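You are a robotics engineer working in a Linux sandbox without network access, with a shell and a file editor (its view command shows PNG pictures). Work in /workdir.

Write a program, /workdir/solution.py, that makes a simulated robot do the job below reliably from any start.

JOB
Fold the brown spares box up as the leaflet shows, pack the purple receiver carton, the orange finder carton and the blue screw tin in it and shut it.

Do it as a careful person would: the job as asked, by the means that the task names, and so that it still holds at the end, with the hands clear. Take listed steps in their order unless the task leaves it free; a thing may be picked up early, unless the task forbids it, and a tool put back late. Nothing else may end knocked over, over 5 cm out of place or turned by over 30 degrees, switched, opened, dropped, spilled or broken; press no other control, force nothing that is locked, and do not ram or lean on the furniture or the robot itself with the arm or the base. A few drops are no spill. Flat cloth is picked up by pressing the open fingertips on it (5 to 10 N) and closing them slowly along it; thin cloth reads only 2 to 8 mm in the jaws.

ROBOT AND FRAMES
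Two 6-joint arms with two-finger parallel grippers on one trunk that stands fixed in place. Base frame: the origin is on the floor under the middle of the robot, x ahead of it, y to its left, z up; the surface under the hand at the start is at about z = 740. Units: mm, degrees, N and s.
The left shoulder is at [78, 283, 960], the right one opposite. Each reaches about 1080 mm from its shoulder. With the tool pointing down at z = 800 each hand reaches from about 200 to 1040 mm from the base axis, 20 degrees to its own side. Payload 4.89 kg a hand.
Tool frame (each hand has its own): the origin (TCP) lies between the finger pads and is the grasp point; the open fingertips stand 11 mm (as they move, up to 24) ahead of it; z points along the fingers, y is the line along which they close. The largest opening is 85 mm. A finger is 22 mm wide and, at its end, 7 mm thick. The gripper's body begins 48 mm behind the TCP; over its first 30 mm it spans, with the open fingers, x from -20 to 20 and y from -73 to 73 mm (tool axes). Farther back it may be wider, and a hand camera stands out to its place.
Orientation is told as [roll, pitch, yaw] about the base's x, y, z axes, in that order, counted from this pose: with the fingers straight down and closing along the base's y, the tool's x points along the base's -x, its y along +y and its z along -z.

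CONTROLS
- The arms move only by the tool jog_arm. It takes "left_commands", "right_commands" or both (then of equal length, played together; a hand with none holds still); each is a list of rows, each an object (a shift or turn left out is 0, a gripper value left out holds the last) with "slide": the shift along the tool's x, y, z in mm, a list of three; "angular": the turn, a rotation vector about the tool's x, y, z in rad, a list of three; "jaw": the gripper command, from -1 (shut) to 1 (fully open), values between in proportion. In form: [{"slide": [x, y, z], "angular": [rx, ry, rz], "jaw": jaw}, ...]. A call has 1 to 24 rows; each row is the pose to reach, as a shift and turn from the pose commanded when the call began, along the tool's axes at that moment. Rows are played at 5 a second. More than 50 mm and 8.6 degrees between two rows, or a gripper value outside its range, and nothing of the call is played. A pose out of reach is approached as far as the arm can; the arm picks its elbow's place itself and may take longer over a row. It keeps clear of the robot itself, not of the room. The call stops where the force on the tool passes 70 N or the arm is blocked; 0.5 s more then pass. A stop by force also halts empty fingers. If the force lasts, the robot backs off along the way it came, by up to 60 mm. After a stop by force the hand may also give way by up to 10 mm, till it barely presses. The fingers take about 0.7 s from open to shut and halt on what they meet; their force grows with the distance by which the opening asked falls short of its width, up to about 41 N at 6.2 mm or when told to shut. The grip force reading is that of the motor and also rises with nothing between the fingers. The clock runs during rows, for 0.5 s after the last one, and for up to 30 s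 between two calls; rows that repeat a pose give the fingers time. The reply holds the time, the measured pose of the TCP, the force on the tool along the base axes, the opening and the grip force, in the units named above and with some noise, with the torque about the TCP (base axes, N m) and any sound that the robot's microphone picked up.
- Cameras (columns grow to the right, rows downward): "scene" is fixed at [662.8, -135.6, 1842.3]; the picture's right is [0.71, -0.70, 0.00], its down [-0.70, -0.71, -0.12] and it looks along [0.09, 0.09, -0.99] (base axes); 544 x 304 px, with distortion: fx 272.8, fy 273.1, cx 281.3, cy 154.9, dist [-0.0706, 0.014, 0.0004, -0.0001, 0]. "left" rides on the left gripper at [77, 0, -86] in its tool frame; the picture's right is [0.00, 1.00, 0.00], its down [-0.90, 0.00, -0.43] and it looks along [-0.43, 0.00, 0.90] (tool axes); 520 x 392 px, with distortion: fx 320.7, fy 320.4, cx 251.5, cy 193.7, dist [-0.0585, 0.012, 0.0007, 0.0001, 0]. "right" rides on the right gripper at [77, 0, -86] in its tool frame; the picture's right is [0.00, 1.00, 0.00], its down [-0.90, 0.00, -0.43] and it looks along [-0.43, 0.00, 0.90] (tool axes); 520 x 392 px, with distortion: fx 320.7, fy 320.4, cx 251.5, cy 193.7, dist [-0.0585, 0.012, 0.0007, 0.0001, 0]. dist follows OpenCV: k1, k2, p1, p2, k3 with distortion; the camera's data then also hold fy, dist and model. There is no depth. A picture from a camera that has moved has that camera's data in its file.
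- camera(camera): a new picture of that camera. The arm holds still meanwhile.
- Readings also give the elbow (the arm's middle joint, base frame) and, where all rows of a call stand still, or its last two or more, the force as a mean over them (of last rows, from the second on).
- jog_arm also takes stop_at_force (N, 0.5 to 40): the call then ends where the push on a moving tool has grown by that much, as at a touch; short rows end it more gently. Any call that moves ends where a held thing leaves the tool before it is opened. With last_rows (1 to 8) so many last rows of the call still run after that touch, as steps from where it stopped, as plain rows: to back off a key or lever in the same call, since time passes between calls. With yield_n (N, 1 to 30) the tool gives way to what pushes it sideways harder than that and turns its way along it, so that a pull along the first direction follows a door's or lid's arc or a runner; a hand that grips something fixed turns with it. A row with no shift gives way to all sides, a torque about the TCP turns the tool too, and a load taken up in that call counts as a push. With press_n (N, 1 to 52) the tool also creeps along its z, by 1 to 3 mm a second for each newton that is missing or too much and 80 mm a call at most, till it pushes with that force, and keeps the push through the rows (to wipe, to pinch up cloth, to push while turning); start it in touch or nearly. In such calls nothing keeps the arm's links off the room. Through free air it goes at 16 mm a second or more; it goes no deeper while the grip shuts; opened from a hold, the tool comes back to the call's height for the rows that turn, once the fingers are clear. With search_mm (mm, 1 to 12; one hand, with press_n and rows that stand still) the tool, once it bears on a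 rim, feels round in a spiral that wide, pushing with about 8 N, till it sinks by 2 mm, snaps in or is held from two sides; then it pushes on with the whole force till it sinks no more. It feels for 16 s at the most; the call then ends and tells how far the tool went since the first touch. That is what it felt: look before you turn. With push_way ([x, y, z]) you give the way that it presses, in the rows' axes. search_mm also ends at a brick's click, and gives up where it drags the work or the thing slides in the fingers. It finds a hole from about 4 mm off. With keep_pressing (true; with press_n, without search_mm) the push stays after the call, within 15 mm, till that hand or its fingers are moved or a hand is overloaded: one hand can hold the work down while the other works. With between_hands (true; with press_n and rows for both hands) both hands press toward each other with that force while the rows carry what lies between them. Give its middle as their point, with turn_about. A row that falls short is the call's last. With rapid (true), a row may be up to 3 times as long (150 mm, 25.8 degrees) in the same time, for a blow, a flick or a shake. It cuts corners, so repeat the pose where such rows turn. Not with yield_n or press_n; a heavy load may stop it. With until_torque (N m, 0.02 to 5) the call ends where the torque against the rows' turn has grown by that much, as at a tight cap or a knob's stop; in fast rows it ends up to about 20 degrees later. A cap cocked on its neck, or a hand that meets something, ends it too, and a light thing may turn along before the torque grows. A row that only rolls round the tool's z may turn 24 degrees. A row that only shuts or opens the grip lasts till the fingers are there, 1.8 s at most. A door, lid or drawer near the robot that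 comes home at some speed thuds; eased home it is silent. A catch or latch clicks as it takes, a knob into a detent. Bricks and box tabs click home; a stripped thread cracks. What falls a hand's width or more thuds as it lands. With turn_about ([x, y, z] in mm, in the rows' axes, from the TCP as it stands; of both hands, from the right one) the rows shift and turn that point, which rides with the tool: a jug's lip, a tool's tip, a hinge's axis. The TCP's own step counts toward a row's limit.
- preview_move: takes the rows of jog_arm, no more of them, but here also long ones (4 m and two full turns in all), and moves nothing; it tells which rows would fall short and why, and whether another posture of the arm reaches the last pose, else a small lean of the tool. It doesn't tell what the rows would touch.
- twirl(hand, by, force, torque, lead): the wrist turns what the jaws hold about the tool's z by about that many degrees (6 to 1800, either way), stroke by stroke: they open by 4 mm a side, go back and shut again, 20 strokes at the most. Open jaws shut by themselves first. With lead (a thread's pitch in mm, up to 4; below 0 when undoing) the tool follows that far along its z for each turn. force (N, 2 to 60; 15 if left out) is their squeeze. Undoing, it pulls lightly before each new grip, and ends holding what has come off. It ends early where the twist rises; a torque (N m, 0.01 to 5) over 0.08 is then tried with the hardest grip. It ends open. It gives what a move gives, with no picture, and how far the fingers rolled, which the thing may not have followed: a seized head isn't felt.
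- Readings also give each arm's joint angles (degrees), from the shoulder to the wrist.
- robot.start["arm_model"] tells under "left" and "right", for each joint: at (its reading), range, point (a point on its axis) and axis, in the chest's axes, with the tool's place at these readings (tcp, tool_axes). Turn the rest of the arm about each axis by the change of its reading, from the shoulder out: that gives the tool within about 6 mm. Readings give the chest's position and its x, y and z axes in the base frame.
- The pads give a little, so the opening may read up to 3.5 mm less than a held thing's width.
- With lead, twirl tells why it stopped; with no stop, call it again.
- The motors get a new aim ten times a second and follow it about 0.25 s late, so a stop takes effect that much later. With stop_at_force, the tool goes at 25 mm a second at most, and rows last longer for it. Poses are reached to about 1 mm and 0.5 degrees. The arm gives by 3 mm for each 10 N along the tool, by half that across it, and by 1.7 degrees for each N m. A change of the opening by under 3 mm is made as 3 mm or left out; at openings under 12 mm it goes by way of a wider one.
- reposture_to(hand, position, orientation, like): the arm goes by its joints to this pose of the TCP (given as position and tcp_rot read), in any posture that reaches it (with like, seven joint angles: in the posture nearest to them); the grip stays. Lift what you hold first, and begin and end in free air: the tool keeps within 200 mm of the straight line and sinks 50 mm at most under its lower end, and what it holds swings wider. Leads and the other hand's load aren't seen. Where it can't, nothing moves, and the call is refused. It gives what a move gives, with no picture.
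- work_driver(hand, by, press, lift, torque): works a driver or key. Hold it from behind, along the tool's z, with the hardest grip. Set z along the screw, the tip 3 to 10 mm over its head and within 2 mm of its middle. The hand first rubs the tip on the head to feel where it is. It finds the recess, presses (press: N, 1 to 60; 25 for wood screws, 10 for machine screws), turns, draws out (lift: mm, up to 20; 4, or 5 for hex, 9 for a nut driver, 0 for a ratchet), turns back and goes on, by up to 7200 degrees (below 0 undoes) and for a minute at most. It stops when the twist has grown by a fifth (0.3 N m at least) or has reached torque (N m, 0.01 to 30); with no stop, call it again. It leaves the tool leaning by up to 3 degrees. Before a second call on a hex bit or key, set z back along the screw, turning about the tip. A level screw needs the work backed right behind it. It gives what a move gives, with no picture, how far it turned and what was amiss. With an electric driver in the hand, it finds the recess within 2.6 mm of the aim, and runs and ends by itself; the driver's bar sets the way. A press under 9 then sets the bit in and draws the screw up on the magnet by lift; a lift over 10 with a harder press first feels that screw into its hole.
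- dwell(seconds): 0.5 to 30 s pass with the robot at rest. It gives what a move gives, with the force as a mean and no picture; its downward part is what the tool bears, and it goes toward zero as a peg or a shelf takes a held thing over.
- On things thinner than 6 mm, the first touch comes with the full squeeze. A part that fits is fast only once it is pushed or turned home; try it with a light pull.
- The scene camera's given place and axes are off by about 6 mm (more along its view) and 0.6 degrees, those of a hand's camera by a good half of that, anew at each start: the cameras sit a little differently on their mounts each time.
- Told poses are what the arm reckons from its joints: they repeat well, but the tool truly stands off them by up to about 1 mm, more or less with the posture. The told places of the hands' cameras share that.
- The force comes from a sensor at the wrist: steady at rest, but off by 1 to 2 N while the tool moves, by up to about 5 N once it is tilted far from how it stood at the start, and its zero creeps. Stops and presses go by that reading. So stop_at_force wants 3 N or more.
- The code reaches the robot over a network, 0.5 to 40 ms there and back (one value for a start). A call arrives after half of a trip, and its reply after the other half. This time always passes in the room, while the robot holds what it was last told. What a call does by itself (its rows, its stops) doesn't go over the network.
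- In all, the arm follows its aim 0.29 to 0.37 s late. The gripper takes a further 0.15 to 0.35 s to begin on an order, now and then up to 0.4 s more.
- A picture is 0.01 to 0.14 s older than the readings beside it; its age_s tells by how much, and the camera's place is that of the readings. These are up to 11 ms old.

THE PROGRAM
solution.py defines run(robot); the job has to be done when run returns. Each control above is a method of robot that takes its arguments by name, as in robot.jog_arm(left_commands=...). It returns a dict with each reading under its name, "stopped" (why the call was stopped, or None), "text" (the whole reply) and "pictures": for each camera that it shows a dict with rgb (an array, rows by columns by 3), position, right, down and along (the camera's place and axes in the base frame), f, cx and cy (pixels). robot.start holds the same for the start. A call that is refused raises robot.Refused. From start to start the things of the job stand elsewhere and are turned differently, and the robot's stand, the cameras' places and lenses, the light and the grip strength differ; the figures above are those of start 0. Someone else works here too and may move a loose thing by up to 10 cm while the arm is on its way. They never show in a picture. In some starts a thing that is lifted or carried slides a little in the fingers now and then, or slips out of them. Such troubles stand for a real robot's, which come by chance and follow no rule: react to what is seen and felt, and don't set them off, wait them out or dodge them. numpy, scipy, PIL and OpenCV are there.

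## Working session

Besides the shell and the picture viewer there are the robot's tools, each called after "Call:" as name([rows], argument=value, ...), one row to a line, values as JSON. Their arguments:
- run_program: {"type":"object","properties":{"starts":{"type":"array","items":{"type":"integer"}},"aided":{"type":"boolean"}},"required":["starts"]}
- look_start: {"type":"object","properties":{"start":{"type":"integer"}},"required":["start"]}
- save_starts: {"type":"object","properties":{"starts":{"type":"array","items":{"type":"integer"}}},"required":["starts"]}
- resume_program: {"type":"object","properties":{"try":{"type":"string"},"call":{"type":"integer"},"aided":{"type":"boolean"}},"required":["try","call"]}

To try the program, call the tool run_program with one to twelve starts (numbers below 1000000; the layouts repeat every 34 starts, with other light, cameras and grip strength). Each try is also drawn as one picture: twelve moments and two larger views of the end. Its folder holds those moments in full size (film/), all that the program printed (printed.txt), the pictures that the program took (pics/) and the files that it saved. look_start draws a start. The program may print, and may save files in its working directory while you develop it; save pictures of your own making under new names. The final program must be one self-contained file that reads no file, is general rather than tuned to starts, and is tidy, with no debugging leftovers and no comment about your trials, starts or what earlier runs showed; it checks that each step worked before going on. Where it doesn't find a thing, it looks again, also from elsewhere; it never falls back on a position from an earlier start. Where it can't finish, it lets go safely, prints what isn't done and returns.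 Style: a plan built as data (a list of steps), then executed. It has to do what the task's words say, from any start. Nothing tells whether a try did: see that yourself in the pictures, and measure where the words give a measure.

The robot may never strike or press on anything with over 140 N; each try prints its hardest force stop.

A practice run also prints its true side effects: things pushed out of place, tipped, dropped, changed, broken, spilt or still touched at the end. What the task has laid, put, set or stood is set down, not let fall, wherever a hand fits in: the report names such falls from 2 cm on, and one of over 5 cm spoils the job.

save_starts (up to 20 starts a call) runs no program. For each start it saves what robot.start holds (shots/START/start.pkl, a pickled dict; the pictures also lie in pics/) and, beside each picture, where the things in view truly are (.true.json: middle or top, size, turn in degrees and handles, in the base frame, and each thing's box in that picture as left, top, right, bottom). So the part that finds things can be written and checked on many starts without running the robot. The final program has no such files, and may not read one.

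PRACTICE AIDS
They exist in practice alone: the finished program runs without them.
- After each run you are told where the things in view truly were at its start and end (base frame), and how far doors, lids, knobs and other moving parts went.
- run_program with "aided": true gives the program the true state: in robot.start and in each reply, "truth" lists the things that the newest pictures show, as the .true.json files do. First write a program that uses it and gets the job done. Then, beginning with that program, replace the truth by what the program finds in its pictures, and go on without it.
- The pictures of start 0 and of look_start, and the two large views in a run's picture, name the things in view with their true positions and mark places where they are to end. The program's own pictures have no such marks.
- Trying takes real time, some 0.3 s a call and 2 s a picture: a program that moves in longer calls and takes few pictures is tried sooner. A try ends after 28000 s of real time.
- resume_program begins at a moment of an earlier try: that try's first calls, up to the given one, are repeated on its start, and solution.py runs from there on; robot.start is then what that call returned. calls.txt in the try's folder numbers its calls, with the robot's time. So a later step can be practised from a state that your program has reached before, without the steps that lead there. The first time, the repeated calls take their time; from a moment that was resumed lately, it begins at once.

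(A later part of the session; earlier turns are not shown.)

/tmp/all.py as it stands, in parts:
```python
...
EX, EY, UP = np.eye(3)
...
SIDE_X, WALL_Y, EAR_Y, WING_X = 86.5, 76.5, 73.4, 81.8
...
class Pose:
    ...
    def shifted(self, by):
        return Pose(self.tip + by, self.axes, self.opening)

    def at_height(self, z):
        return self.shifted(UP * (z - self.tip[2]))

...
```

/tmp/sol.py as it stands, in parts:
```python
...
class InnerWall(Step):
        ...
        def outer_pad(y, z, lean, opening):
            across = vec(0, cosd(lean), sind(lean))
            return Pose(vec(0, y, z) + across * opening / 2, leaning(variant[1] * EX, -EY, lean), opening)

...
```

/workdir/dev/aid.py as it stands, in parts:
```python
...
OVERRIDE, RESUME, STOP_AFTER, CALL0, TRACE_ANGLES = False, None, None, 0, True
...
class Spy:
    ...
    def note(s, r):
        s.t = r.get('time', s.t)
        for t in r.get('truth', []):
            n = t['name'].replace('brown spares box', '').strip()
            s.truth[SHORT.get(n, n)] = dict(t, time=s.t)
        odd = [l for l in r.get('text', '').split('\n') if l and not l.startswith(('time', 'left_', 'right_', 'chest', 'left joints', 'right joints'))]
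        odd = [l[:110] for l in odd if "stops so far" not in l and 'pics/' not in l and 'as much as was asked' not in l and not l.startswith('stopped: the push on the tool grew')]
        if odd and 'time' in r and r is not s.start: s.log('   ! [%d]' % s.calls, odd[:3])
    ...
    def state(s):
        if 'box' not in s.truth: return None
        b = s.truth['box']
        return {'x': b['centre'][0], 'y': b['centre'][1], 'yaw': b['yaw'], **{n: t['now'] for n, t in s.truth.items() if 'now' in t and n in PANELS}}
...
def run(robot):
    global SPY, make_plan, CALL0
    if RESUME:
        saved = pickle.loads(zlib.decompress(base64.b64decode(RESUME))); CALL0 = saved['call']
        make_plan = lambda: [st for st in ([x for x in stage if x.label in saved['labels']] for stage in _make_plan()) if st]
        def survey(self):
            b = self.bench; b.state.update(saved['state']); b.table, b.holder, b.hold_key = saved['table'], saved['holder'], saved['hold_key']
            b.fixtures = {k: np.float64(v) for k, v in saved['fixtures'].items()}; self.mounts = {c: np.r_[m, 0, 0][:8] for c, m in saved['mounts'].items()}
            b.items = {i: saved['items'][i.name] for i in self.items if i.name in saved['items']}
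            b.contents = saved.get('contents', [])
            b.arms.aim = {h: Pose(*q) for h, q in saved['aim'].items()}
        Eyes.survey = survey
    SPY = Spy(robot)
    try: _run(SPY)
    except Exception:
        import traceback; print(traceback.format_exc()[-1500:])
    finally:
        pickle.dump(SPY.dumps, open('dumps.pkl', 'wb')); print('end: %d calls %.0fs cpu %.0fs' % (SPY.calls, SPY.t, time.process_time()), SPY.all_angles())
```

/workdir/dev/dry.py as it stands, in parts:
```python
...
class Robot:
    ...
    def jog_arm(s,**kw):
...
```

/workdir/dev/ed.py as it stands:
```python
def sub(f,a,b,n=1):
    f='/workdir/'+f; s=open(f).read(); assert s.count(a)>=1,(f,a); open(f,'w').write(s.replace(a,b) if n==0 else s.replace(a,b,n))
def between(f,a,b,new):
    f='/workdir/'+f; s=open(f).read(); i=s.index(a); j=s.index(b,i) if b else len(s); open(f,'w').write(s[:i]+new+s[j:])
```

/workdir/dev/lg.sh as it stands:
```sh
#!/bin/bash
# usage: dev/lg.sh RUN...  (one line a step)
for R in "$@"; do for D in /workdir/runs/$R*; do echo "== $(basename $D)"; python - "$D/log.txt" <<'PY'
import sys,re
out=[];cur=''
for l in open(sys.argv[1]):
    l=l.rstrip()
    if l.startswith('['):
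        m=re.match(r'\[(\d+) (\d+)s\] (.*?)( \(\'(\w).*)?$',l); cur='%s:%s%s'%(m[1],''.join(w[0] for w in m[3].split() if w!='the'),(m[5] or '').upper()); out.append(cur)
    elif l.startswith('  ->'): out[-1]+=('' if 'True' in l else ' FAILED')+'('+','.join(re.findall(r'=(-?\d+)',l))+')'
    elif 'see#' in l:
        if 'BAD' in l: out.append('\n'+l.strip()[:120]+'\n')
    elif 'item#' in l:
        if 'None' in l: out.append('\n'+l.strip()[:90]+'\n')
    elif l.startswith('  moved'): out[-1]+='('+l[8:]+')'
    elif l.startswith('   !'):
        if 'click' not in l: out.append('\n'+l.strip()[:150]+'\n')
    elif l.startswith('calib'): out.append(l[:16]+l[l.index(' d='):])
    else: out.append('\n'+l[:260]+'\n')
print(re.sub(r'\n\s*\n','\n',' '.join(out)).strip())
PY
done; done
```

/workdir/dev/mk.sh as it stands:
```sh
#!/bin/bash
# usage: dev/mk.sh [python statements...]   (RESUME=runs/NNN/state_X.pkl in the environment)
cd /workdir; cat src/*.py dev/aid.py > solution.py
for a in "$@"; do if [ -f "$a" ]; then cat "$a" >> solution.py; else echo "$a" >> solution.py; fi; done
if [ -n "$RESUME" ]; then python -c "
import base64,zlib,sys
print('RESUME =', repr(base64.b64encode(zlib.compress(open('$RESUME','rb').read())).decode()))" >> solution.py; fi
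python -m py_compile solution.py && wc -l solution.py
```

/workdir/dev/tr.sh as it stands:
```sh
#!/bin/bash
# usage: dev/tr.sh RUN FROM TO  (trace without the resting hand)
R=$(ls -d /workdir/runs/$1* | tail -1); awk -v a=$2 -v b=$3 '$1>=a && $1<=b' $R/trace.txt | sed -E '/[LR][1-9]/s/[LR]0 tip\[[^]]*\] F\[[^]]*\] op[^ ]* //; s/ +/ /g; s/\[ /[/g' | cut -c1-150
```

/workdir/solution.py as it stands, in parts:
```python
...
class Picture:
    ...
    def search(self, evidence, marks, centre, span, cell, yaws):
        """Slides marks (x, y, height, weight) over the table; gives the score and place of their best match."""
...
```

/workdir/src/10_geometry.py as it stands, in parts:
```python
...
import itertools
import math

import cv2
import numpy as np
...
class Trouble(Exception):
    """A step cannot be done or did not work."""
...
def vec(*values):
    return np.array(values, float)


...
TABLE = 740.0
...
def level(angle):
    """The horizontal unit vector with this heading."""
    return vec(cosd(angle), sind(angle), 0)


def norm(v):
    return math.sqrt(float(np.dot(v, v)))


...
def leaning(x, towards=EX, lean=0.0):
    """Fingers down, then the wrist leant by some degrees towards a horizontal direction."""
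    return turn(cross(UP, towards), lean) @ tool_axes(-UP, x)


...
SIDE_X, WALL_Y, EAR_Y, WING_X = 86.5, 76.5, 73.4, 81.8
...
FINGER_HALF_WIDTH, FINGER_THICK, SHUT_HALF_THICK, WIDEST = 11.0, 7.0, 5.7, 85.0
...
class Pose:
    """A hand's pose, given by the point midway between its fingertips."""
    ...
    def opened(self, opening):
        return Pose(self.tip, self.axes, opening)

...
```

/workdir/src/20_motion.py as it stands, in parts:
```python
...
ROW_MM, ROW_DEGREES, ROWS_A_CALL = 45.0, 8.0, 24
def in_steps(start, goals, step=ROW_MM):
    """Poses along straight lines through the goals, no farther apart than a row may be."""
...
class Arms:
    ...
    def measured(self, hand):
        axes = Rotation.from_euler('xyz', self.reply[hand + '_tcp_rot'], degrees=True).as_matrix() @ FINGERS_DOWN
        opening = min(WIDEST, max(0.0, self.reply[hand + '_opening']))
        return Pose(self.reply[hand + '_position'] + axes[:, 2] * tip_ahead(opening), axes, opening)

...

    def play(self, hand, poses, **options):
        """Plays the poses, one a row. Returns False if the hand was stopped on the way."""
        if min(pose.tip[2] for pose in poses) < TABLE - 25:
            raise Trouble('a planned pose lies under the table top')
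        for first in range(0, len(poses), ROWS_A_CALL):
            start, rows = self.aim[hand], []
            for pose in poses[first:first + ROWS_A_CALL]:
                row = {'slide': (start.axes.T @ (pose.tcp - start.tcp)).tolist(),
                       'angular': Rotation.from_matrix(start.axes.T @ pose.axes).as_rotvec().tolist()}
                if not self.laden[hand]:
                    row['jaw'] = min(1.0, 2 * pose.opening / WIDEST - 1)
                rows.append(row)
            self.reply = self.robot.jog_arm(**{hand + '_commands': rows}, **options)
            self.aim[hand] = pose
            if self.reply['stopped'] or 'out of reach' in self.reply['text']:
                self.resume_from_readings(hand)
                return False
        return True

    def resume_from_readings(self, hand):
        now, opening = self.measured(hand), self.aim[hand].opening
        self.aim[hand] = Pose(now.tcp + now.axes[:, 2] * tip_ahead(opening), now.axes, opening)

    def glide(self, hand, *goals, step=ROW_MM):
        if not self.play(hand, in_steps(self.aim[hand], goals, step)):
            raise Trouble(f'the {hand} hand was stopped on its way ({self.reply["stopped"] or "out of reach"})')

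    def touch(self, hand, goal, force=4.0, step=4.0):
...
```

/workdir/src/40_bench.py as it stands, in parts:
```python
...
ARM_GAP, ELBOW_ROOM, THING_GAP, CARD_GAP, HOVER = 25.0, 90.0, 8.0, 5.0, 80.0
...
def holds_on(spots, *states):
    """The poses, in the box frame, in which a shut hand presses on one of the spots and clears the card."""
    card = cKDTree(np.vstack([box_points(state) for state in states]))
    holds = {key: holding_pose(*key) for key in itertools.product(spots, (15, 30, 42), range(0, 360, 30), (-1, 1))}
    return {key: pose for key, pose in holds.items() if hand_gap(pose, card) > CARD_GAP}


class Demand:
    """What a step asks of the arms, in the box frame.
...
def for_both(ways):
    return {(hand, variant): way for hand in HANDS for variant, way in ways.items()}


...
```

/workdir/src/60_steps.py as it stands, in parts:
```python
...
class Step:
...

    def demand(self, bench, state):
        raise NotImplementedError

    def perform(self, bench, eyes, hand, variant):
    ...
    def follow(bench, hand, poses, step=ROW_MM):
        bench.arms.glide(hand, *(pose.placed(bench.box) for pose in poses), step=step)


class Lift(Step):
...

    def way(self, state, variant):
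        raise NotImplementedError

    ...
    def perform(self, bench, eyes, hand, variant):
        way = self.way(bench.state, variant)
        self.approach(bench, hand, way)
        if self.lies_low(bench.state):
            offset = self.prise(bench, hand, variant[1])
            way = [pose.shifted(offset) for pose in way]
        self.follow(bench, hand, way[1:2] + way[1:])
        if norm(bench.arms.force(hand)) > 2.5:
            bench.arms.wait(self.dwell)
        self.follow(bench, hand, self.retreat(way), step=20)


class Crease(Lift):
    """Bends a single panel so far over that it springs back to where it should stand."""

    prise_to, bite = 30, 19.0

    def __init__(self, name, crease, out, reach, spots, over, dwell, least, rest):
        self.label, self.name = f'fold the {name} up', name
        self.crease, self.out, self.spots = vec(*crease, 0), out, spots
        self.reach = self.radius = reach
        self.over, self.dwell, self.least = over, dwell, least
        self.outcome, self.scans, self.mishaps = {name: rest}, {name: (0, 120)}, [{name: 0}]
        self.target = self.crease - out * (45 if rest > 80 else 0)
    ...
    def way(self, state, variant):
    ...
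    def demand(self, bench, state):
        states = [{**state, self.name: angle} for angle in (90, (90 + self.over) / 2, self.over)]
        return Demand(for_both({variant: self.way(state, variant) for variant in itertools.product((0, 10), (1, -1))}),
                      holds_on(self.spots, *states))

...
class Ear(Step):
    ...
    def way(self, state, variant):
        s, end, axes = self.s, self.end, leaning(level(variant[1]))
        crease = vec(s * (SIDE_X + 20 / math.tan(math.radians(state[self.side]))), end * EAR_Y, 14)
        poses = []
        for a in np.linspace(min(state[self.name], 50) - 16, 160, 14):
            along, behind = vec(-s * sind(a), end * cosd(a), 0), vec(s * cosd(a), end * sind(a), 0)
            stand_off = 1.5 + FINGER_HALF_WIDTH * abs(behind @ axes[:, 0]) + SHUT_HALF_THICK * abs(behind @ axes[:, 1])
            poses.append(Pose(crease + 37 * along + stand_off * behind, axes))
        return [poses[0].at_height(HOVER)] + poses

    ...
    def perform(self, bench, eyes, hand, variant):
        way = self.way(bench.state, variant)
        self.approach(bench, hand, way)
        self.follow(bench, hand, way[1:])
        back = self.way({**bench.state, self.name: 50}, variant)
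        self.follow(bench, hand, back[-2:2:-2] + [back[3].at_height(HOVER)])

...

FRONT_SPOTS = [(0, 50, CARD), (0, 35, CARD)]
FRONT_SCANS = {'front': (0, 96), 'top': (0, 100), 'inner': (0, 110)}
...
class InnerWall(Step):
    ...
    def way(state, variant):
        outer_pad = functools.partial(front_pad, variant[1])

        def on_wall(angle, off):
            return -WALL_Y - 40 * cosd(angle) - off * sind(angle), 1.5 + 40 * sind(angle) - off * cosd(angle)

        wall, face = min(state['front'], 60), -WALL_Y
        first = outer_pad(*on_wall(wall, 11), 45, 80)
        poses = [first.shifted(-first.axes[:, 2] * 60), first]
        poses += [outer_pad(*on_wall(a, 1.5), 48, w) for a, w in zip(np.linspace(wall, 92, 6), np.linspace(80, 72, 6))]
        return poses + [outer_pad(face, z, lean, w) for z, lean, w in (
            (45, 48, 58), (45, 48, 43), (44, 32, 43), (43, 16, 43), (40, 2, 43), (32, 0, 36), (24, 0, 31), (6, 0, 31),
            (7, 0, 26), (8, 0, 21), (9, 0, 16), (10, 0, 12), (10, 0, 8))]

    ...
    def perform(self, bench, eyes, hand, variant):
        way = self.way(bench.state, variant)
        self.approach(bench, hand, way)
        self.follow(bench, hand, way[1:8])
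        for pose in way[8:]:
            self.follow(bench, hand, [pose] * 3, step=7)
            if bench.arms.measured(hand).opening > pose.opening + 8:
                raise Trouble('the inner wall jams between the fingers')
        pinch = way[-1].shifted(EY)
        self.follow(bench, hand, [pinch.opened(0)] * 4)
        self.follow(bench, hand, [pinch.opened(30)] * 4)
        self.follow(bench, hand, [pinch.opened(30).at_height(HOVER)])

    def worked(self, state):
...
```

```bash
cd /workdir; dev/tr.sh 063_start109 183 191; echo; dev/tr.sh 063_start109 208 215; echo; dev/tr.sh 063_start110 270 284; echo; dev/tr.sh 063_start106 243 251; echo;  dev/tr.sh 061 198 216
```

```text
183 458s L8 tip[-0.2 -53.4 68.4] F[0.8 -2.1 0.2] op72.7/1 front=88 lfe=89 ls=85 rfe=89 rs=85 top=39
184 459s L3 tip[0.1 -57.8 66.7] F[-0.6 -1.7 0.2] op58.7/1 front=89 lfe=90 rfe=90
185 461s L4 tip[0.1 -63. 61.1] F[-0.4 -0.9 2.7] op43.2/0 
186 462s L5 tip[0.3 -59. 55.3] F[-1.2 -1.2 1.3] op42.8/1 front=90 inner=23 lfe=92 rfe=92 rs=86 top=47
187 464s L4 tip[-0.1 -56.1 49.7] F[-0.5 -2.6 1.3] op43.2/0 front=91 inner=30 lfe=94 ls=86 rfe=94 top=57
188 466s L4 tip[0.3 -55.7 41.4] F[-0.2 -3.4 4. ] op43.2/1 inner=38 lfe=95 ls=87 rfe=95 rs=87 top=68
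189 468s L4 tip[0.1 -59. 33.5] F[-0.3 -2.9 5.8] op36.7/1 inner=45 lfe=94 ls=88 rfe=94 rs=88 top=76
190 469s L4 tip[0.6 -60.9 25.5] F[-0.2 -1.4 5.3] op41.0/1 STOP front=90 inner=40 lfe=90 ls=89 rfe=90 rs=89 top=90
191 470s L4 tip[0.9 -60.7 25.9] F[-0.5 -0.4 2.6] op55.1/1 inner=37 ls=90 rs=90 top=87

208 512s L8 tip[1.1 -53. 67.2] F[-0.8 -1.9 0.6] op71.6/1 front=88 lfe=90 ls=89 rfe=90 rs=89
209 513s L3 tip[1. -57.5 65.7] F[-0.4 -1.1 0.9] op58.7/0 
210 514s L4 tip[0.4 -62.8 60.7] F[-0.3 -1. 1.8] op42.8/0 front=89
211 516s L5 tip[1.3 -59.1 54.6] F[-0.9 -1.6 0.4] op42.8/1 front=88 top=50
212 518s L4 tip[0.6 -56.2 48.5] F[-1.4 -1.5 1.4] op42.8/1 front=90 inner=27 top=63
213 519s L4 tip[0.9 -55.6 40.6] F[-0.7 -1.2 2. ] op42.8/0 inner=32 top=76
214 520s L4 tip[0.7 -58.9 31.9] F[0.2 -1.4 4.2] op36.0/0 STOP inner=36 top=88
215 522s L4 tip[0.1 -58.7 32.3] F[0.4 -0.4 2.7] op50.0/0 inner=35 top=84

270 649s R4 tip[1.1 -63.2 60.7] F[0.6 -1.6 -1.1] op43.6/1 
271 650s R5 tip[0.9 -59.8 55.2] F[-0.3 -2.7 -1.1] op44.0/1 front=87 lfe=89 rfe=89
272 652s R5 tip[1.7 -57.3 49. ] F[0.2 -1.8 0.4] op43.6/0 front=88 inner=24 lfe=90 rfe=90 top=66
273 654s R4 tip[1.4 -55.8 41.4] F[0.5 -1.6 1.9] op43.6/0 front=89 inner=29 top=78
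274 655s R4 tip[0.9 -59.4 32.3] F[1.3 -0.2 3.7] op35.6/1 inner=33 top=91
275 657s R4 tip[1.1 -61.7 25.5] F[-0.2 0.4 4.2] op31.2/1 front=90 inner=40 top=97
276 658s R5 tip[1.3 -61.5 6.2] F[0.1 1.7 2.7] op31.2/1 inner=54
277 660s R3 tip[1.1 -63.4 5. ] F[1.7 3.1 0.2] op27.6/2 front=89 inner=60
278 661s R3 tip[0.7 -64.7 5.1] F[3.8 6.2 -0.1] op24.8/9 inner=68 top=92
279 664s R3 tip[0.6 -68. 5.9] F[3.8 4.8 -0.9] op18.8/7 inner=91 top=78
280 665s R3 tip[0.7 -69.7 6.1] F[3.7 4.4 -2.4] op15.2/7 inner=101 top=72
281 666s R3 tip[0.4 -71.7 6.2] F[1.4 4.5 -1.6] op10.8/7 front=90 inner=109 top=70
282 667s R4 tip[0.5 -72.4 6.3] F[1.9 1.2 -3.1] op9.2/25 top=71
283 670s R4 tip[0.7 -72.6 9.8] F[0.1 -0.1 0. ] op30.4/0 inner=102 top=77
284 671s R2 tip[0.9 -72.6 79.7] F[0.3 -0.9 -0.6] op30.4/0 inner=101 top=78

243 573s L8 tip[-0.1 -53.3 68.8] F[-2.3 -3.1 -1.9] op72.8/2 front=90 lfe=91 ls=85 rfe=91
244 574s L3 tip[-0.7 -57.6 66.5] F[-0.5 -2.6 -2.6] op58.3/2 front=91 lfe=92 rfe=92
245 576s L4 tip[-0.2 -62.6 61.8] F[0.2 -3.9 -0.2] op43.5/2 lfe=93 rfe=94
246 578s L5 tip[-0.4 -58.8 55.1] F[-1.4 -3.9 -2.6] op43.5/2 lfe=92 rfe=92
247 579s L5 tip[-0.2 -56.4 49.2] F[-0.7 -3.8 -1. ] op43.5/2 inner=43 lfe=93 rfe=93 top=46
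248 582s L4 tip[-0.4 -56. 42.3] F[0.8 -4.3 2.6] op49.3/20 front=88 inner=49 lfe=89 rfe=89 top=27
249 583s L4 tip[0. -58.7 41.1] F[2.7 -3.9 16.7] op46.7/32 front=86 inner=72 top=9
250 585s L4 tip[-0.5 -58.7 33.8] F[0. -0.7 0.3] op61.5/0 front=76 inner=38 lfe=88 rfe=88 top=24
251 587s L5 tip[-0.5 -58.8 103.8] F[-0.1 0.6 -0.6] op61.2/0 front=53 lfe=84 rfe=84 top=25

199 420s L14 tip[0.3 -123.6 98.6] F[-1.3 -0.4 0.9] op80.9/0 front=52 inner=18 lbe=82 lfe=87 ls=89 rbe=81 rfe=87 rs=89 top=46
200 423s L8 tip[0.1 -53.1 68.2] F[-1.3 -3. 0.3] op71.5/2 front=86 lfe=89 rfe=89
201 424s L3 tip[0.6 -56.7 66.9] F[-0.6 -2.4 0. ] op58.8/0 front=87
202 425s L4 tip[-0.2 -62.7 61.5] F[-1.5 -2.7 0.5] op43.2/1 front=86
203 427s L4 tip[-0. -58.7 55.5] F[-1.1 -1.9 0.3] op42.9/0 front=87 inner=20 top=52
204 428s L4 tip[0.3 -55.9 49.1] F[-0.8 -1.4 1.2] op43.2/0 inner=25 top=66
205 430s L4 tip[0.5 -54.9 42. ] F[-1. -0.5 2.1] op43.2/1 front=89 inner=30 lfe=90 rfe=90 top=77
206 431s L4 tip[0.4 -58.3 32.8] F[0.2 0.4 3.4] op35.9/1 front=90 inner=33 top=90
207 433s L4 tip[0.8 -60. 25.1] F[-0.1 2. 3.2] op31.2/2 front=89 inner=40 ls=90 rs=90 top=97
208 434s L5 tip[0.2 -60.4 7.5] F[-0. 1.4 3.3] op30.7/1 inner=55
209 436s L3 tip[0.5 -62.4 7.5] F[-0.6 2.9 0.4] op26.5/2 inner=60
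210 437s L3 tip[0.5 -63.2 8.3] F[-0.2 7.7 0.2] op24.4/12 inner=65 top=95
211 439s L3 tip[0.7 -66.6 9.1] F[0.4 6. 0.2] op17.7/7 inner=91 top=78
212 441s L3 tip[0.6 -69.9 9.3] F[0.4 5.7 -0.1] op12.0/0 front=90 inner=107 top=70
213 442s L3 tip[0.5 -70.9 9.6] F[0.4 3.7 0. ] op9.1/5 inner=108 top=72
214 444s L4 tip[0.5 -70.9 9.6] F[0.5 4. -0.1] op9.1/28 top=73
215 447s L4 tip[0.4 -71.7 10.4] F[0.3 -0.3 0.2] op29.9/0 inner=102 top=76
216 448s L2 tip[-0. -71.6 80.8] F[0.1 0.1 -0.1] op30.4/0 top=77
```

```bash
cd /workdir; dev/tr.sh 063_start117 240 249; echo; dev/tr.sh 063_start106 40 58; echo; dev/tr.sh 063_start117 159 174; grep -A3 '^\[159' runs/063_start117/log.txt | cut -c1-150
```

```text
240 580s L4 tip[-0.6 -59. 33.7] F[1.2 -3. 4.6] op34.3/2 inner=34 top=90
241 581s L4 tip[-0.2 -60.5 24.9] F[0.1 0.3 3.1] op32.4/2 inner=40 top=97
242 583s L5 tip[-0.7 -60.7 10.7] F[0.3 0.2 0. ] op32.4/2 STOP inner=51 top=98
243 584s L4 tip[-0.9 -60. 11.5] F[0.7 1.5 1.2] op47.2/1 front=88 inner=42 top=95
244 586s L5 tip[-1.8 -60.4 50. ] F[0.3 -1. 1.8] op43.7/0 STOP front=44 inner=35 lfe=87 rfe=87 top=83
245 587s R4 tip[2.9 30.4 39.1] F[-2. -0.1 -0.8] op0.0/20 front=42 inner=34 top=85
246 588s R2 tip[7.7 31.2 90.5] F[-2.1 0.2 -1.3] op0.0/21 
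247 591s R12 tip[178.8 453.2 200.5] F[-0.1 -0.8 -0.1] op0.0/20 front=41
248 593s L5 tip[-23.1 -40.5 249.7] F[0.8 -0.3 -0.1] op0.0/23 front=46 inner=25 top=56
249 595s L1 tip[-22.6 -40.4 250.4] F[0.6 -0.4 0.1] op0.0/23 

40 91s R8 tip[-50.7 32.2 10.4] F[8.8 5.6 37.1] op0.0/28 press=50.0 
41 93s R3 tip[-50.8 32.1 10.4] F[6.6 2.4 48.7] op0.0/28 press=50.0 keep_=True 
42 95s L9 tip[19.4 -11.8 205.2] F[-0.4 0.2 -0.3] op0.0/20 
43 97s L1 tip[18.5 -12.6 204.2] F[-0.2 0.4 -0.3] op0.0/21 
45 99s L5 tip[152.5 1. 81.2] F[-0.5 -0. 0. ] op0.0/21 
46 100s L2 tip[139.8 1.2 13.3] F[-0.2 0.2 0.7] op0.0/20 
47 102s L4 tip[139. 1.4 3.2] F[0.3 0.3 0.8] op0.0/21 stop_=3 STOP 
48 103s L4 tip[153. -0.3 0.4] F[-0.1 0.9 3.8] op0.0/20 
49 105s L4 tip[145.8 -0.2 0.2] F[3.6 -0. 6.2] op0.0/20 
50 106s L2 tip[145.2 -0.2 0.2] F[10.7 -1.3 7.7] op0.0/27 
51 107s L2 tip[144.9 -0.1 0.3] F[18.9 -2.3 9.8] op0.0/28 
52 109s L7 tip[137.3 -1.4 19.3] F[23.4 -3.1 3.5] op0.0/28 rs=23
53 111s L3 tip[156.1 0.2 19.5] F[-0.6 0.2 -0.4] op0.0/20 rs=6
54 116s L21 tip[62.3 -0.1 13.7] F[0.1 0.5 0.5] op0.0/20 
55 119s L11 tip[135.7 -0.7 79.3] F[-0.6 0.1 -0.6] op0.0/20 
56 121s L8 tip[4.9 29.4 164.9] F[-0.4 0.2 -0.8] op0.0/20 
57 122s L1 tip[4. 28.3 165. ] F[-0.3 0.3 -0.4] op0.0/20 

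160 397s L24 tip[3. -21.5 152.1] F[0.6 0.6 0.5] op0.0/23 
161 401s L14 tip[-35. -28.6 89.7] F[0.8 -0.5 0.6] op0.0/23 
162 406s L23 tip[-36.1 -29. 6.7] F[-0. -0.4 1.7] op0.0/18 stop_=4.0 STOP 
163 408s L8 tip[-36.2 -28.8 5.9] F[10.5 0. 37.2] op0.0/18 press=50.0 
164 409s L3 tip[-36.3 -28.8 5.9] F[7.6 0.5 48.8] op0.0/18 press=50.0 keep_=True 
165 415s R24 tip[116.9 162.2 244.3] F[0.1 -0.1 -0.8] op0.0/20 
166 418s R10 tip[91. 40.6 261.5] F[-0.6 -0.6 -0.1] op0.0/21 
167 419s R1 tip[90.6 40.3 261.4] F[-0. -1.2 -0.2] op0.0/21 
169 423s R15 tip[96. 109.9 80.3] F[0.5 -0.4 -0.4] op0.0/21 
170 427s R15 tip[63.6 41.1 14.1] F[-0.2 0.4 -0.4] op0.0/20 rs=83
171 429s R8 tip[64.9 105.7 80. ] F[0.5 -0.4 -0.8] op0.0/20 
172 433s R14 tip[91.9 40.8 164.7] F[-0.6 -0.5 -0.6] op0.0/21 
173 433s R1 tip[92.3 40.8 164.9] F[-0.5 -0.6 -0.6] op0.0/21 
[159 391s] turn the right back ear in ('right', (5, 90), ((-35, -40, 3.0), 15, 270, 1))
  see#20 r ok d=(-0.2 -1.0 0.6) rbe 13/-34 lfe 90/83 0.2s 
  see#21 r ok d=(-0.1 -1.4 0.6) rs 84/83 rbe -34/-34 lfe 90/83 0.4s 
  -> False rbe=-34 rs=83
```

```bash
cd /workdir; dev/tr.sh 063_start106 176 201 | cut -c1-130; echo; dev/tr.sh 063_start106 217 225| cut -c1-130
```

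```text
176 424s L1 tip[31.3 -12.2 194.5] F[-0. 0.6 -0.4] op0.0/31 
178 426s L6 tip[0.4 -196.7 79.7] F[-0. 0.6 -0.3] op0.0/31 
179 427s L2 tip[0.1 -181.3 11.9] F[0. 0.2 0.1] op0.0/31 
180 429s L4 tip[-0.4 -181.1 3.3] F[0.4 0.1 1. ] op0.0/28 stop_=3 STOP 
181 430s L4 tip[0.5 -194.9 0.4] F[2. 0.3 4.2] op0.0/30 
182 432s L4 tip[0. -188.7 0.4] F[-0.8 -5.5 6.1] op0.0/28 
183 433s L2 tip[0.1 -188.5 0.5] F[-1.2 -13.4 5.6] op0.0/28 
184 436s L11 tip[0.1 -169.6 36.5] F[0.7 -18.1 15.1] op0.0/28 inner=42 top=8
185 437s L4 tip[-0.1 -198.4 31.3] F[-0.1 0.8 -0.1] op0.0/30 front=1 inner=17 top=0
186 442s L22 tip[-0.1 -65.7 53.9] F[3.1 -9.9 31.1] op0.0/28 front=93 inner=23 lfe=119 ls=83 rfe=121 rs=82 top=61
187 453s L0 tip[-0.5 -65.5 53.1] F[3. -9.5 30.5] op0.0/28 R0 tip[-6.9 30.1 10.1] F[0.5 2.5 48.5] op0.0/28 secon=10 inner=17 lfe=12
188 455s L7 tip[0.3 -126.3 118.7] F[0.3 0.9 -0.8] op0.0/30 front=53 inner=18 lfe=83 rfe=83 top=38
189 457s L8 tip[29.4 -11. 195.1] F[-0.1 0.1 -0.9] op0.0/31 
190 458s L1 tip[29.4 -11.9 195. ] F[-0.1 0.4 -0.6] op0.0/31 
192 463s L13 tip[0.6 -125.5 95.3] F[-0.7 0.2 -0.9] op80.9/0 
193 466s L8 tip[0.2 -53.1 67.8] F[-0.7 -3.7 -0.9] op71.6/2 front=91 lfe=93 rfe=93 top=37
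194 467s L3 tip[0. -57.9 65.8] F[-0.6 -3.5 -3.3] op58.3/2 
195 469s L4 tip[-0. -63. 61.] F[-0.4 -3.1 -1.4] op43.5/2 
196 470s L5 tip[0. -58.9 55.4] F[-2.1 -4.3 -1.1] op43.5/2 inner=22 lfe=94 rfe=94 top=48
197 472s L4 tip[-0.1 -56.7 49.1] F[-1.5 -4.7 -0.9] op43.5/2 inner=28 lfe=98 rfe=98 top=59
198 474s L4 tip[-0.1 -56.7 43.7] F[0.1 -7.2 7.3] op42.9/4 inner=50 lfe=96 rfe=96 top=55
199 477s L4 tip[0. -59.7 35.2] F[0.6 -10. 10.9] op37.7/5 STOP inner=67 lfe=94 ls=85 rfe=94 rs=85 top=54
200 478s L4 tip[-0.4 -59.1 36. ] F[-0.4 0.1 1.6] op51.9/0 front=89 inner=58 lfe=92 rfe=92 top=57
201 480s L5 tip[0. -59.8 105. ] F[0.1 0. -0.9] op51.9/0 front=53 inner=36 lfe=84 rfe=84 top=38

217 517s L13 tip[0.5 -124. 94.7] F[-0.8 0.5 -0.7] op80.0/0 
218 520s L8 tip[0.6 -52.9 67.2] F[-0.4 -5.4 -1.6] op71.9/3 front=91 lfe=92 rfe=93
219 522s L3 tip[0.3 -57.4 65.2] F[-0.1 -4.7 -4.1] op58.3/2 lfe=94 rfe=94
220 523s L4 tip[0.2 -62.7 60.3] F[-2.2 -2.7 -0.6] op44.1/1 lfe=92 rfe=92
221 525s L5 tip[0.1 -58.5 54.2] F[-1.4 -4.4 -3.4] op44.1/2 
222 528s L5 tip[0.3 -56.6 48.4] F[-1.3 -6.3 -1.7] op42.9/2 inner=44 lfe=94 rfe=95 top=47
223 529s L4 tip[0.1 -55.9 42.2] F[0.9 -7.7 4.2] op43.2/4 inner=51 lfe=95 top=56
224 530s L4 tip[-0.2 -60.3 35.1] F[0.6 -10.6 11.5] op34.8/5 STOP inner=69 lfe=94 rfe=94 rs=86 top=55
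225 532s L4 tip[-0.4 -59.8 35.6] F[-0.1 -0.2 2.2] op48.7/0 front=90 inner=60 lfe=93 ls=86 rfe=93 top=58
```

```bash
cd /workdir; cat > /tmp/e.py <<'EOF'
from ed import *
M='src/20_motion.py'; S='src/60_steps.py'
between(M, '    def play(self', '    def resume_from_readings', '''    def play(self, hand, poses, **options):
        """Plays the poses, one a row. Returns False if the hand was stopped on the way.

        Card that slides off the fingertips also ends a call; that is no reason to stop unless a load was held."""
        if min(pose.tip[2] for pose in poses) < TABLE - 25:
            raise Trouble('a planned pose lies under the table top')
        while poses:
            start, rows = self.aim[hand], []
            for pose in poses[:ROWS_A_CALL]:
                row = {'slide': (start.axes.T @ (pose.tcp - start.tcp)).tolist(),
                       'angular': Rotation.from_matrix(start.axes.T @ pose.axes).as_rotvec().tolist()}
                if not self.laden[hand]:
                    row['jaw'] = min(1.0, 2 * pose.opening / WIDEST - 1)
                rows.append(row)
            self.reply = self.robot.jog_arm(**{hand + '_commands': rows}, **options)
            self.aim[hand] = pose
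            if not self.reply['stopped'] and 'out of reach' not in self.reply['text']:
                poses = poses[ROWS_A_CALL:]
                continue
            self.resume_from_readings(hand)
            slid_off = re.search(r'row (\\d+).*held thing left', self.reply['stopped'] or '')
            if self.laden[hand] or not slid_off:
                return False
            poses = in_steps(self.aim[hand], poses[int(slid_off[1]):] or poses[-1:])
        return True

''')
sub('src/10_geometry.py', 'import math\n', 'import math\nimport re\n')
sub(S, "(45, 48, 58), (45, 48, 43), (44, 32, 43), (43, 16, 43), (40, 2, 43), (32, 0, 36), (24, 0, 31), (6, 0, 31),", "(45, 48, 58), (45, 48, 43), (44, 32, 43), (43, 16, 40), (40, 2, 37), (32, 0, 34), (24, 0, 30), (6, 0, 30),")
sub(S, """            if bench.arms.measured(hand).opening > pose.opening + 8:
""", """            if bench.arms.measured(hand).opening > pose.opening + 8:
                self.follow(bench, hand, [pose.opened(70)] * 4)
""")
sub(S, "    prise_to, bite = 30, 19.0", "    prise_to, bite = 40, 19.0")
sub(S, "        self.follow(bench, hand, way[1:2] + way[1:])\n", "        self.follow(bench, hand, way[1:2] * 2 + way[2:3] * 2 + way[2:])\n")
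between(S, "    def way(self, state, variant):\n        s, end, axes", "        crease = vec(s * (SIDE_X", """    def way(self, state, variant, start=-56):
        s, end, axes = self.s, self.end, leaning(level(variant[1]))
""")
sub(S, "np.linspace(min(state[self.name], 50) - 16, 160, 14)", "np.linspace(start, 160, 14)")
sub(S, "back = self.way({**bench.state, self.name: 50}, variant)", "back = self.way(bench.state, variant, start=34)")
sub('dev/aid.py', "        saved = pickle.loads(zlib.decompress(base64.b64decode(RESUME))); CALL0 = saved['call']", """        saved = min((pickle.loads(zlib.decompress(base64.b64decode(r))) for r in RESUME), key=lambda v: sum(norm(Pose(*q).tcp - robot.start[h + '_position']) for h, q in v['aim'].items())); CALL0 = saved['call']""")
sub('dev/mk.sh', """repr(base64.b64encode(zlib.compress(open('$RESUME','rb').read())).decode()))""", """[base64.b64encode(zlib.compress(open(f,'rb').read())).decode() for f in '$RESUME'.split()])""")
sub('dev/aid.py', """if "stops so far" not in l""", """if "stops so far" not in l and 'as the measured' not in l""")
sub('dev/lg.sh', "if 'click' not in l: out", "if 'held thing left' in l: out[-1]+='~'\n        elif 'click' not in l: out")
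EOF
PYTHONPATH=dev python /tmp/e.py; RESUME="runs/063_start106/state_191.pkl runs/063_start109/state_181.pkl runs/063_start117/state_205.pkl" dev/mk.sh "OVERRIDE=False"; ls -la solution.py
```

```text
2019 solution.py
-rw-r--r-- 1 agent agent 125044 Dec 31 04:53 solution.py
```

Call:
resume_program(try="063_start106", call=191, aided=true)

```text
start 106: the program ran to its end; ended at 600 s after 91 calls; force stops 0; side effects: none; picture: runs/064_start106/film.png
truly, at the start (base frame, mm): brown spares box middle [795.0, 51.0, 741.0], turned 158.0 degrees; purple receiver carton middle [889.0, 270.0, 749.0], turned -150.0 degrees; brown spares box inside top [794.0, 49.0, 743.0], turned 158.0 degrees; orange finder carton middle [907.0, 373.0, 749.0], turned -147.0 degrees; blue screw tin middle [761.0, -433.0, 749.0], turned -88.0 degrees; brown spares box right lid wing middle [626.0, -96.0, 741.0], turned to 0.0 degrees (shut 90.0, open 0.0); brown spares box lid flap middle [686.0, -215.0, 741.0], turned to 0.0 degrees (shut 90.0, open 0.0); brown spares box lid middle [720.0, -131.0, 741.0], turned to 0.0 degrees (shut 90.0, open 0.0); brown spares box right back ear middle [655.0, 0.0, 741.0], turned to 0.0 degrees (shut 90.0, open 0.0); brown spares box back wall middle [757.0, -42.0, 741.0], turned to -0.0 degrees (shut 90.0, open 0.0); brown spares box left lid wing middle [812.0, -171.0, 741.0], turned to 0.0 degrees (shut 90.0, open 0.0); brown spares box right side middle [692.0, 93.0, 741.0], turned to 0.0 degrees (shut 90.0, open 0.0); brown spares box left back ear middle [859.0, -83.0, 741.0], turned to 0.0 degrees (shut 90.0, open 0.0)
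truly, at the end (base frame, mm): brown spares box middle [735.0, 75.0, 742.0], turned -142.0 degrees; purple receiver carton middle [889.0, 270.0, 749.0], turned -150.0 degrees; brown spares box inside top [736.0, 74.0, 743.0], turned -142.0 degrees; orange finder carton middle [907.0, 373.0, 749.0], turned -147.0 degrees; brown spares box right back ear middle [734.0, -22.0, 766.0], turned to 83.6 degrees (shut 90.0, open 0.0); brown spares box left back ear middle [831.0, 51.0, 766.0], turned to 79.5 degrees (shut 90.0, open 0.0); brown spares box back wall middle [797.0, -4.0, 742.0], turned to -0.0 degrees (shut 90.0, open 0.0); brown spares box right side middle [666.0, 21.0, 766.0], turned to 87.9 degrees (shut 90.0, open 0.0); brown spares box left side middle [803.0, 129.0, 766.0], turned to 87.9 degrees (shut 90.0, open 0.0); brown spares box inner wall middle [684.0, 140.0, 793.0], turned to 70.9 degrees (shut 90.0, open 0.0); brown spares box right front ear middle [642.0, 98.0, 767.0], turned to 85.9 degrees (shut 90.0, open 0.0); brown spares box left front ear middle [734.0, 170.0, 767.0], turned to 85.9 degrees (shut 90.0, open 0.0); brown spares box front wall middle [678.0, 147.0, 761.0], turned to 52.9 degrees (shut 90.0, open 0.0); brown spares box wall top middle [670.0, 158.0, 783.0], turned to 39.5 degrees (shut 90.0, open 0.0); brown spares box lid middle [856.0, -79.0, 741.0], turned to 0.0 degrees (shut 90.0, open 0.0); brown spares box right lid wing middle [779.0, -143.0, 742.0], turned to 0.0 degrees (shut 90.0, open 0.0)
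truly, parts that move: brown spares box right lid wing turns from 90 (shut) to 0 (open) degrees: 0 at the start, 0 to 0 on the way, 0 at the end; brown spares box lid flap turns from 90 (shut) to 0 (open) degrees: 0 at the start, 0 to 0 on the way, 0 at the end; brown spares box lid turns from 90 (shut) to 0 (open) degrees: 0 at the start, -0.1 to 0 on the way, 0 at the end; brown spares box right back ear turns from 90 (shut) to 0 (open) degrees: 0 at the start, -68.3 to 164.5 on the way, 83.6 at the end; brown spares box back wall turns from 90 (shut) to 0 (open) degrees: -0 at the start, -0 to 0.2 on the way, -0 at the end; brown spares box left lid wing turns from 90 (shut) to 0 (open) degrees: 0 at the start, 0 to 0.1 on the way, 0.1 at the end; brown spares box right side turns from 90 (shut) to 0 (open) degrees: 0 at the start, 0 to 157.5 on the way, 87.9 at the end; brown spares box left back ear turns from 90 (shut) to 0 (open) degrees: 0 at the start, -59.7 to 156.6 on the way, 79.5 at the end
```

```bash
cd /workdir; dev/lg.sh 064; dev/tr.sh 064 193 213 | cut -c1-130
```

```text
== 064_start106
191:riwiL~ FAILED(53,40,65) 213:riwiL~~~ FAILED(53,40,69) 237:riwiL~ FAILED(53,39,71) 259:riwiL FAILED(53,40,71) 
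Stopped: cannot roll the inner wall in. Not done: roll the inner wall in; press the tabs home; fold the right wing up; fold the left wing up; fold the flap up; lift the lid off the table; stand the back wall up; pack the purple receiver carton; pack the orange
end: 282 calls 600s cpu 4s front=53 inner=71 lbe=80 lfe=86 ls=88 rbe=84 rfe=86 rs=88 top=40
193 465s L8 tip[0. -53.5 67.8] F[-2.7 -4. -1.5] op71.9/2 front=91 lfe=93 rfe=93 top=37
194 466s L3 tip[-0. -57.9 65.6] F[-0.5 -3.9 -3.7] op58.3/2 
195 467s L4 tip[-0.1 -62.9 61. ] F[-1.2 -2.7 -2.4] op44.1/1 
196 469s L5 tip[0.3 -58.9 55.6] F[-1.6 -3.5 -1.3] op43.5/1 inner=22 lfe=94 rfe=94 top=47
197 471s L4 tip[-0.1 -58.4 48.7] F[0.7 -7. 0.3] op38.3/3 front=92 inner=28 lfe=106 rfe=107 top=60
198 473s L4 tip[-0.1 -59.2 46.6] F[0.8 -8.6 12.9] op38.0/6 front=91 inner=60 lfe=103 ls=85 rfe=103 rs=85 top=43
199 475s L4 tip[0.1 -60.6 42.9] F[2.1 -10. 24.4] op36.5/11 inner=76 lfe=100 ls=86 rfe=100 rs=86 top=37
200 477s L4 tip[0.4 -62.8 24.9] F[0.3 -7.2 7.9] op31.3/6 STOP lfe=92 ls=87 rfe=92 rs=87 top=65
201 478s L1 tip[0.4 -62.7 25. ] F[1.2 -4.8 3.2] op31.3/5 
202 480s L5 tip[-0.5 -62.8 8.3] F[-0.5 -8.6 8.5] op31.3/6 inner=80 ls=88 rs=88 top=70
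203 481s L3 tip[-0.4 -65.8 7.8] F[-0.9 -8.5 4. ] op25.5/8 front=90 inner=89
204 483s L3 tip[0. -70.7 8. ] F[-0.1 -9.6 2.8] op14.5/11 inner=106 lfe=90 rfe=90 top=67
205 485s L3 tip[-0. -70.7 8.1] F[0.8 -9.9 1.7] op14.5/7 
206 486s L3 tip[0.2 -72.1 7.9] F[-0. -6.6 -1.8] op13.3/5 inner=108
207 487s L3 tip[0.1 -73.6 8.1] F[-0.4 -6.4 -2.9] op9.6/13 inner=113
208 489s L4 tip[0.1 -73.5 8.1] F[-0.3 -7. -2.9] op9.6/13 
209 492s L4 tip[0.2 -70.8 9.9] F[1.2 2.1 -0.1] op30.7/1 front=88 inner=100 top=61
210 493s L2 tip[0.2 -71.2 79.9] F[0.2 0.2 -0.5] op30.4/0 front=53 inner=65 lfe=86 rfe=86 top=40
211 494s L5 tip[47.9 -36.7 244.6] F[-0.3 0.1 -1. ] op0.0/29 
212 495s L1 tip[47.9 -36.6 244.3] F[-0.3 -0. -0.9] op0.0/29 
```

```bash
cd /workdir; cat > /tmp/e.py <<'EOF'
from ed import *
S='src/60_steps.py'
between(S, "        wall, face = min(state['front'], 60), -WALL_Y", "    def demand(self, bench, state):\n        return Demand(for_both({(0, facing): self.way(state, (0, facing)) for facing in (1, -1)}),\n                      holds_on(FRONT_SPOTS, state, {**state, 'front': 90, 'top': 90", '''        wall = min(state['front'], 60)
        first = outer_pad(*on_wall(wall, 11), 45, 80)
        poses = [first.shifted(-first.axes[:, 2] * 60), first]
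        poses += [outer_pad(*on_wall(a, 1.5), 48, w) for a, w in zip(np.linspace(wall, 88, 6), np.linspace(80, 74, 6))]
        # A front wall pushed past upright swings the ears inwards, into the inner wall's way.
        roll = [(45, 48, 60), (45, 48, 45), (44, 32, 45), (43, 16, 43), (40, 2, 40), (32, 0, 36), (24, 0, 32)]
        close = [(6, 0, 31), (7, 0, 26), (9, 0, 21), (11, 0, 16), (13, 0, 12), (15, 0, 8), (3, 0, 8)]
        return poses + [outer_pad(-WALL_Y - ROLL_OFF, *row) for row in roll] + [outer_pad(-WALL_Y - CLOSE_OFF, *row) for row in close]

''')
sub(S, "FRONT_SPOTS = [", "ROLL_OFF, CLOSE_OFF = 3.5, 1.5\nFRONT_SPOTS = [")
sub(S, """        pinch = way[-1].shifted(EY)
        self.follow(bench, hand, [pinch.opened(0)] * 4)
        self.follow(bench, hand, [pinch.opened(30)] * 4)
        self.follow(bench, hand, [pinch.opened(30).at_height(HOVER)])
""", """        pinch = way[-1].shifted(EY)
        self.follow(bench, hand, [pinch.opened(0)] * 4)
        loose = pinch.opened(30).shifted(UP * 3)
        self.follow(bench, hand, [loose] * 4 + [loose.at_height(HOVER)])
""")
EOF
PYTHONPATH=dev python /tmp/e.py; RESUME="runs/063_start106/state_191.pkl runs/063_start109/state_181.pkl runs/063_start117/state_205.pkl" dev/mk.sh "OVERRIDE=False; ATTEMPTS=1; STOP_AFTER='tabs'"
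```

```text
2021 solution.py
```

Call:
resume_program(try="063_start106", call=191, aided=true)

```text
start 106: the program ran to its end; ended at 519 s after 36 calls; force stops 0; side effects: none; picture: runs/065_start106/film.png
truly, at the start (base frame, mm): brown spares box middle [795.0, 51.0, 741.0], turned 158.0 degrees; purple receiver carton middle [889.0, 270.0, 749.0], turned -150.0 degrees; brown spares box inside top [794.0, 49.0, 743.0], turned 158.0 degrees; orange finder carton middle [907.0, 373.0, 749.0], turned -147.0 degrees; blue screw tin middle [761.0, -433.0, 749.0], turned -88.0 degrees; brown spares box right lid wing middle [626.0, -96.0, 741.0], turned to 0.0 degrees (shut 90.0, open 0.0); brown spares box lid flap middle [686.0, -215.0, 741.0], turned to 0.0 degrees (shut 90.0, open 0.0); brown spares box lid middle [720.0, -131.0, 741.0], turned to 0.0 degrees (shut 90.0, open 0.0); brown spares box right back ear middle [655.0, 0.0, 741.0], turned to 0.0 degrees (shut 90.0, open 0.0); brown spares box back wall middle [757.0, -42.0, 741.0], turned to -0.0 degrees (shut 90.0, open 0.0); brown spares box left lid wing middle [812.0, -171.0, 741.0], turned to 0.0 degrees (shut 90.0, open 0.0); brown spares box right side middle [692.0, 93.0, 741.0], turned to 0.0 degrees (shut 90.0, open 0.0); brown spares box left back ear middle [859.0, -83.0, 741.0], turned to 0.0 degrees (shut 90.0, open 0.0)
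truly, at the end (base frame, mm): brown spares box middle [733.0, 79.0, 742.0], turned -142.0 degrees; purple receiver carton middle [889.0, 270.0, 749.0], turned -150.0 degrees; brown spares box inside top [734.0, 77.0, 743.0], turned -142.0 degrees; orange finder carton middle [907.0, 373.0, 749.0], turned -147.0 degrees; blue screw tin middle [761.0, -433.0, 749.0], turned -88.0 degrees; brown spares box wall top middle [687.0, 136.0, 789.0], turned to 94.2 degrees (shut 90.0, open 0.0); brown spares box right side middle [665.0, 25.0, 766.0], turned to 90.2 degrees (shut 90.0, open 0.0); brown spares box inner wall middle [690.0, 133.0, 765.0], turned to 84.9 degrees (shut 90.0, open 0.0); brown spares box front wall middle [685.0, 139.0, 766.0], turned to 89.4 degrees (shut 90.0, open 0.0); brown spares box right back ear middle [733.0, -18.0, 765.0], turned to 83.6 degrees (shut 90.0, open 0.0); brown spares box left side middle [801.0, 132.0, 766.0], turned to 90.2 degrees (shut 90.0, open 0.0); brown spares box left back ear middle [828.0, 54.0, 765.0], turned to 79.5 degrees (shut 90.0, open 0.0); brown spares box back wall middle [795.0, -1.0, 742.0], turned to -0.1 degrees (shut 90.0, open 0.0); brown spares box lid middle [854.0, -76.0, 741.0], turned to 0.1 degrees (shut 90.0, open 0.0); brown spares box right lid wing middle [777.0, -140.0, 742.0], turned to 0.0 degrees (shut 90.0, open 0.0); brown spares box left lid wing middle [935.0, -16.0, 742.0], turned to 0.1 degrees (shut 90.0, open 0.0)
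truly, parts that move: brown spares box right lid wing turns from 90 (shut) to 0 (open) degrees: 0 at the start, 0 to 0 on the way, 0 at the end; brown spares box lid flap turns from 90 (shut) to 0 (open) degrees: 0 at the start, 0 to 0 on the way, 0 at the end; brown spares box lid turns from 90 (shut) to 0 (open) degrees: 0 at the start, 0 to 0.1 on the way, 0.1 at the end; brown spares box right back ear turns from 90 (shut) to 0 (open) degrees: 0 at the start, 0 to 83.6 on the way, 83.6 at the end; brown spares box back wall turns from 90 (shut) to 0 (open) degrees: -0 at the start, -0.1 to -0 on the way, -0.1 at the end; brown spares box left lid wing turns from 90 (shut) to 0 (open) degrees: 0 at the start, 0 to 0.1 on the way, 0.1 at the end; brown spares box right side turns from 90 (shut) to 0 (open) degrees: 0 at the start, 0 to 90.2 on the way, 90.2 at the end; brown spares box left back ear turns from 90 (shut) to 0 (open) degrees: 0 at the start, 0 to 79.5 on the way, 79.5 at the end
```

```bash
cd /workdir; dev/lg.sh 065; dev/tr.sh 065 193 225 | cut -c1-130
```

```text
== 065_start106
191:riwiL~~(90,81,98) 214:pthL(89,94,85) 
Stopped: enough. Not done: fold the right wing up; fold the left wing up; fold the flap up; lift the lid off the table; stand the back wall up; pack the purple receiver carton; pack the orange finder carton; pack the blue screw tin; shut the lid
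end: 227 calls 520s cpu 2s front=89 inner=85 lbe=80 lfe=90 ls=90 rbe=84 rfe=90 rs=90 top=94
193 464s L8 tip[0.2 -55.5 68.6] F[-1.9 -2.7 -1.6] op74.5/2 front=86 lfe=89 rfe=89
194 465s L3 tip[0.2 -59.7 66.8] F[-0.8 -1.3 -2. ] op60.9/1 front=88 top=37
195 467s L4 tip[-0.1 -64.8 62.2] F[-0.6 -0.8 0.1] op44.7/1 
196 468s L5 tip[0.3 -60.8 55.5] F[-1.3 -1.3 -0.1] op44.7/0 inner=22 lfe=91 rfe=91 rs=85 top=49
197 470s L4 tip[0. -59.3 49.5] F[-1.2 -0.8 1.2] op42.0/0 front=89 inner=29 lfe=94 ls=85 rfe=93 top=60
198 471s L4 tip[0.2 -59.7 41.5] F[-0.7 -0.1 2.4] op39.7/2 inner=35 ls=87 rfe=94 rs=87 top=73
199 473s L4 tip[0.4 -62. 32.7] F[-0.7 0.6 3.5] op36.5/0 front=91 inner=36 lfe=93 ls=89 rfe=93 rs=89 top=88
200 474s L4 tip[0.3 -63.5 25.2] F[0. 0.8 4.7] op31.3/1 front=90 inner=39 lfe=91 ls=90 rfe=91 rs=90 top=97
201 476s L5 tip[0.6 -63.3 7.5] F[-0.1 -0.5 4.7] op31.9/2 inner=54 lfe=90 rfe=90 top=98
202 479s L3 tip[0.2 -66.6 6.1] F[0.6 -3.5 1.1] op24.9/4 STOP front=89 inner=69 top=91
203 480s L1 tip[0.1 -66.5 6.1] F[0.5 -4.3 -0.9] op24.9/4 
204 481s L3 tip[0.2 -68.3 7.9] F[0.5 -2.6 -4.2] op22.0/3 inner=79 top=85
205 483s L3 tip[0.2 -70.9 10. ] F[-0.1 -3.6 -5. ] op15.9/4 inner=97 top=74
206 486s L3 tip[-0.6 -73.1 13.3] F[0.7 -3.6 -5.6] op11.3/2 STOP front=90 inner=101 top=78
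207 487s L1 tip[-0.6 -72.9 13.3] F[-0.7 -4.9 -2.1] op11.6/2 
208 489s L3 tip[0. -74.1 15.7] F[1.1 -3.9 1. ] op9.6/7 top=80
209 491s L4 tip[-0.8 -74.2 6.8] F[0.2 -7.4 9.8] op9.6/7 inner=100 top=81
210 492s L4 tip[-0.9 -74.4 6.5] F[0.4 -7.2 9.1] op9.3/38 
211 494s L6 tip[0.1 -72.3 80.1] F[0. 0.5 -0.8] op29.9/0 inner=98
212 496s L5 tip[47.9 -36.3 245.6] F[-0.7 0.1 -0.4] op0.0/30 
213 497s L1 tip[47.7 -36. 245.8] F[-0.8 0.1 -0.7] op0.0/31 
215 499s R4 tip[-1.4 22.4 14. ] F[-0.9 -0.1 1.5] op0.0/24 
216 500s R2 tip[-2.3 21. 90. ] F[-0.8 -0.4 0.7] op0.0/23 
217 503s R11 tip[403.1 162.9 199.6] F[0. -0.1 -0.2] op0.0/23 
218 506s L5 tip[0.5 -68.9 79.9] F[-0.2 0.6 -0.4] op0.0/30 
219 506s L1 tip[0.5 -69.2 60.3] F[0.1 0.4 0.1] op0.0/31 
220 508s L4 tip[0.4 -69.7 51.8] F[-0.1 0.7 0.5] op0.0/31 stop_=4.0 STOP 
221 510s L8 tip[0.6 -68.5 46. ] F[1.5 0. 8.4] op0.0/30 press=12 inner=94 top=85
222 513s L8 tip[0.6 -67.7 44.9] F[4.3 -1.5 25.2] op0.0/30 press=28 inner=85 top=94
223 515s L8 tip[0.6 -67.6 44.8] F[6.1 -2.1 38.4] op0.0/30 press=40 
224 516s L5 tip[0.6 -69.6 65.7] F[0.3 0.3 -0.9] op0.0/31 front=89
225 518s L6 tip[47.1 -16.1 265.3] F[-0.4 0. -0.4] op0.0/30 
```

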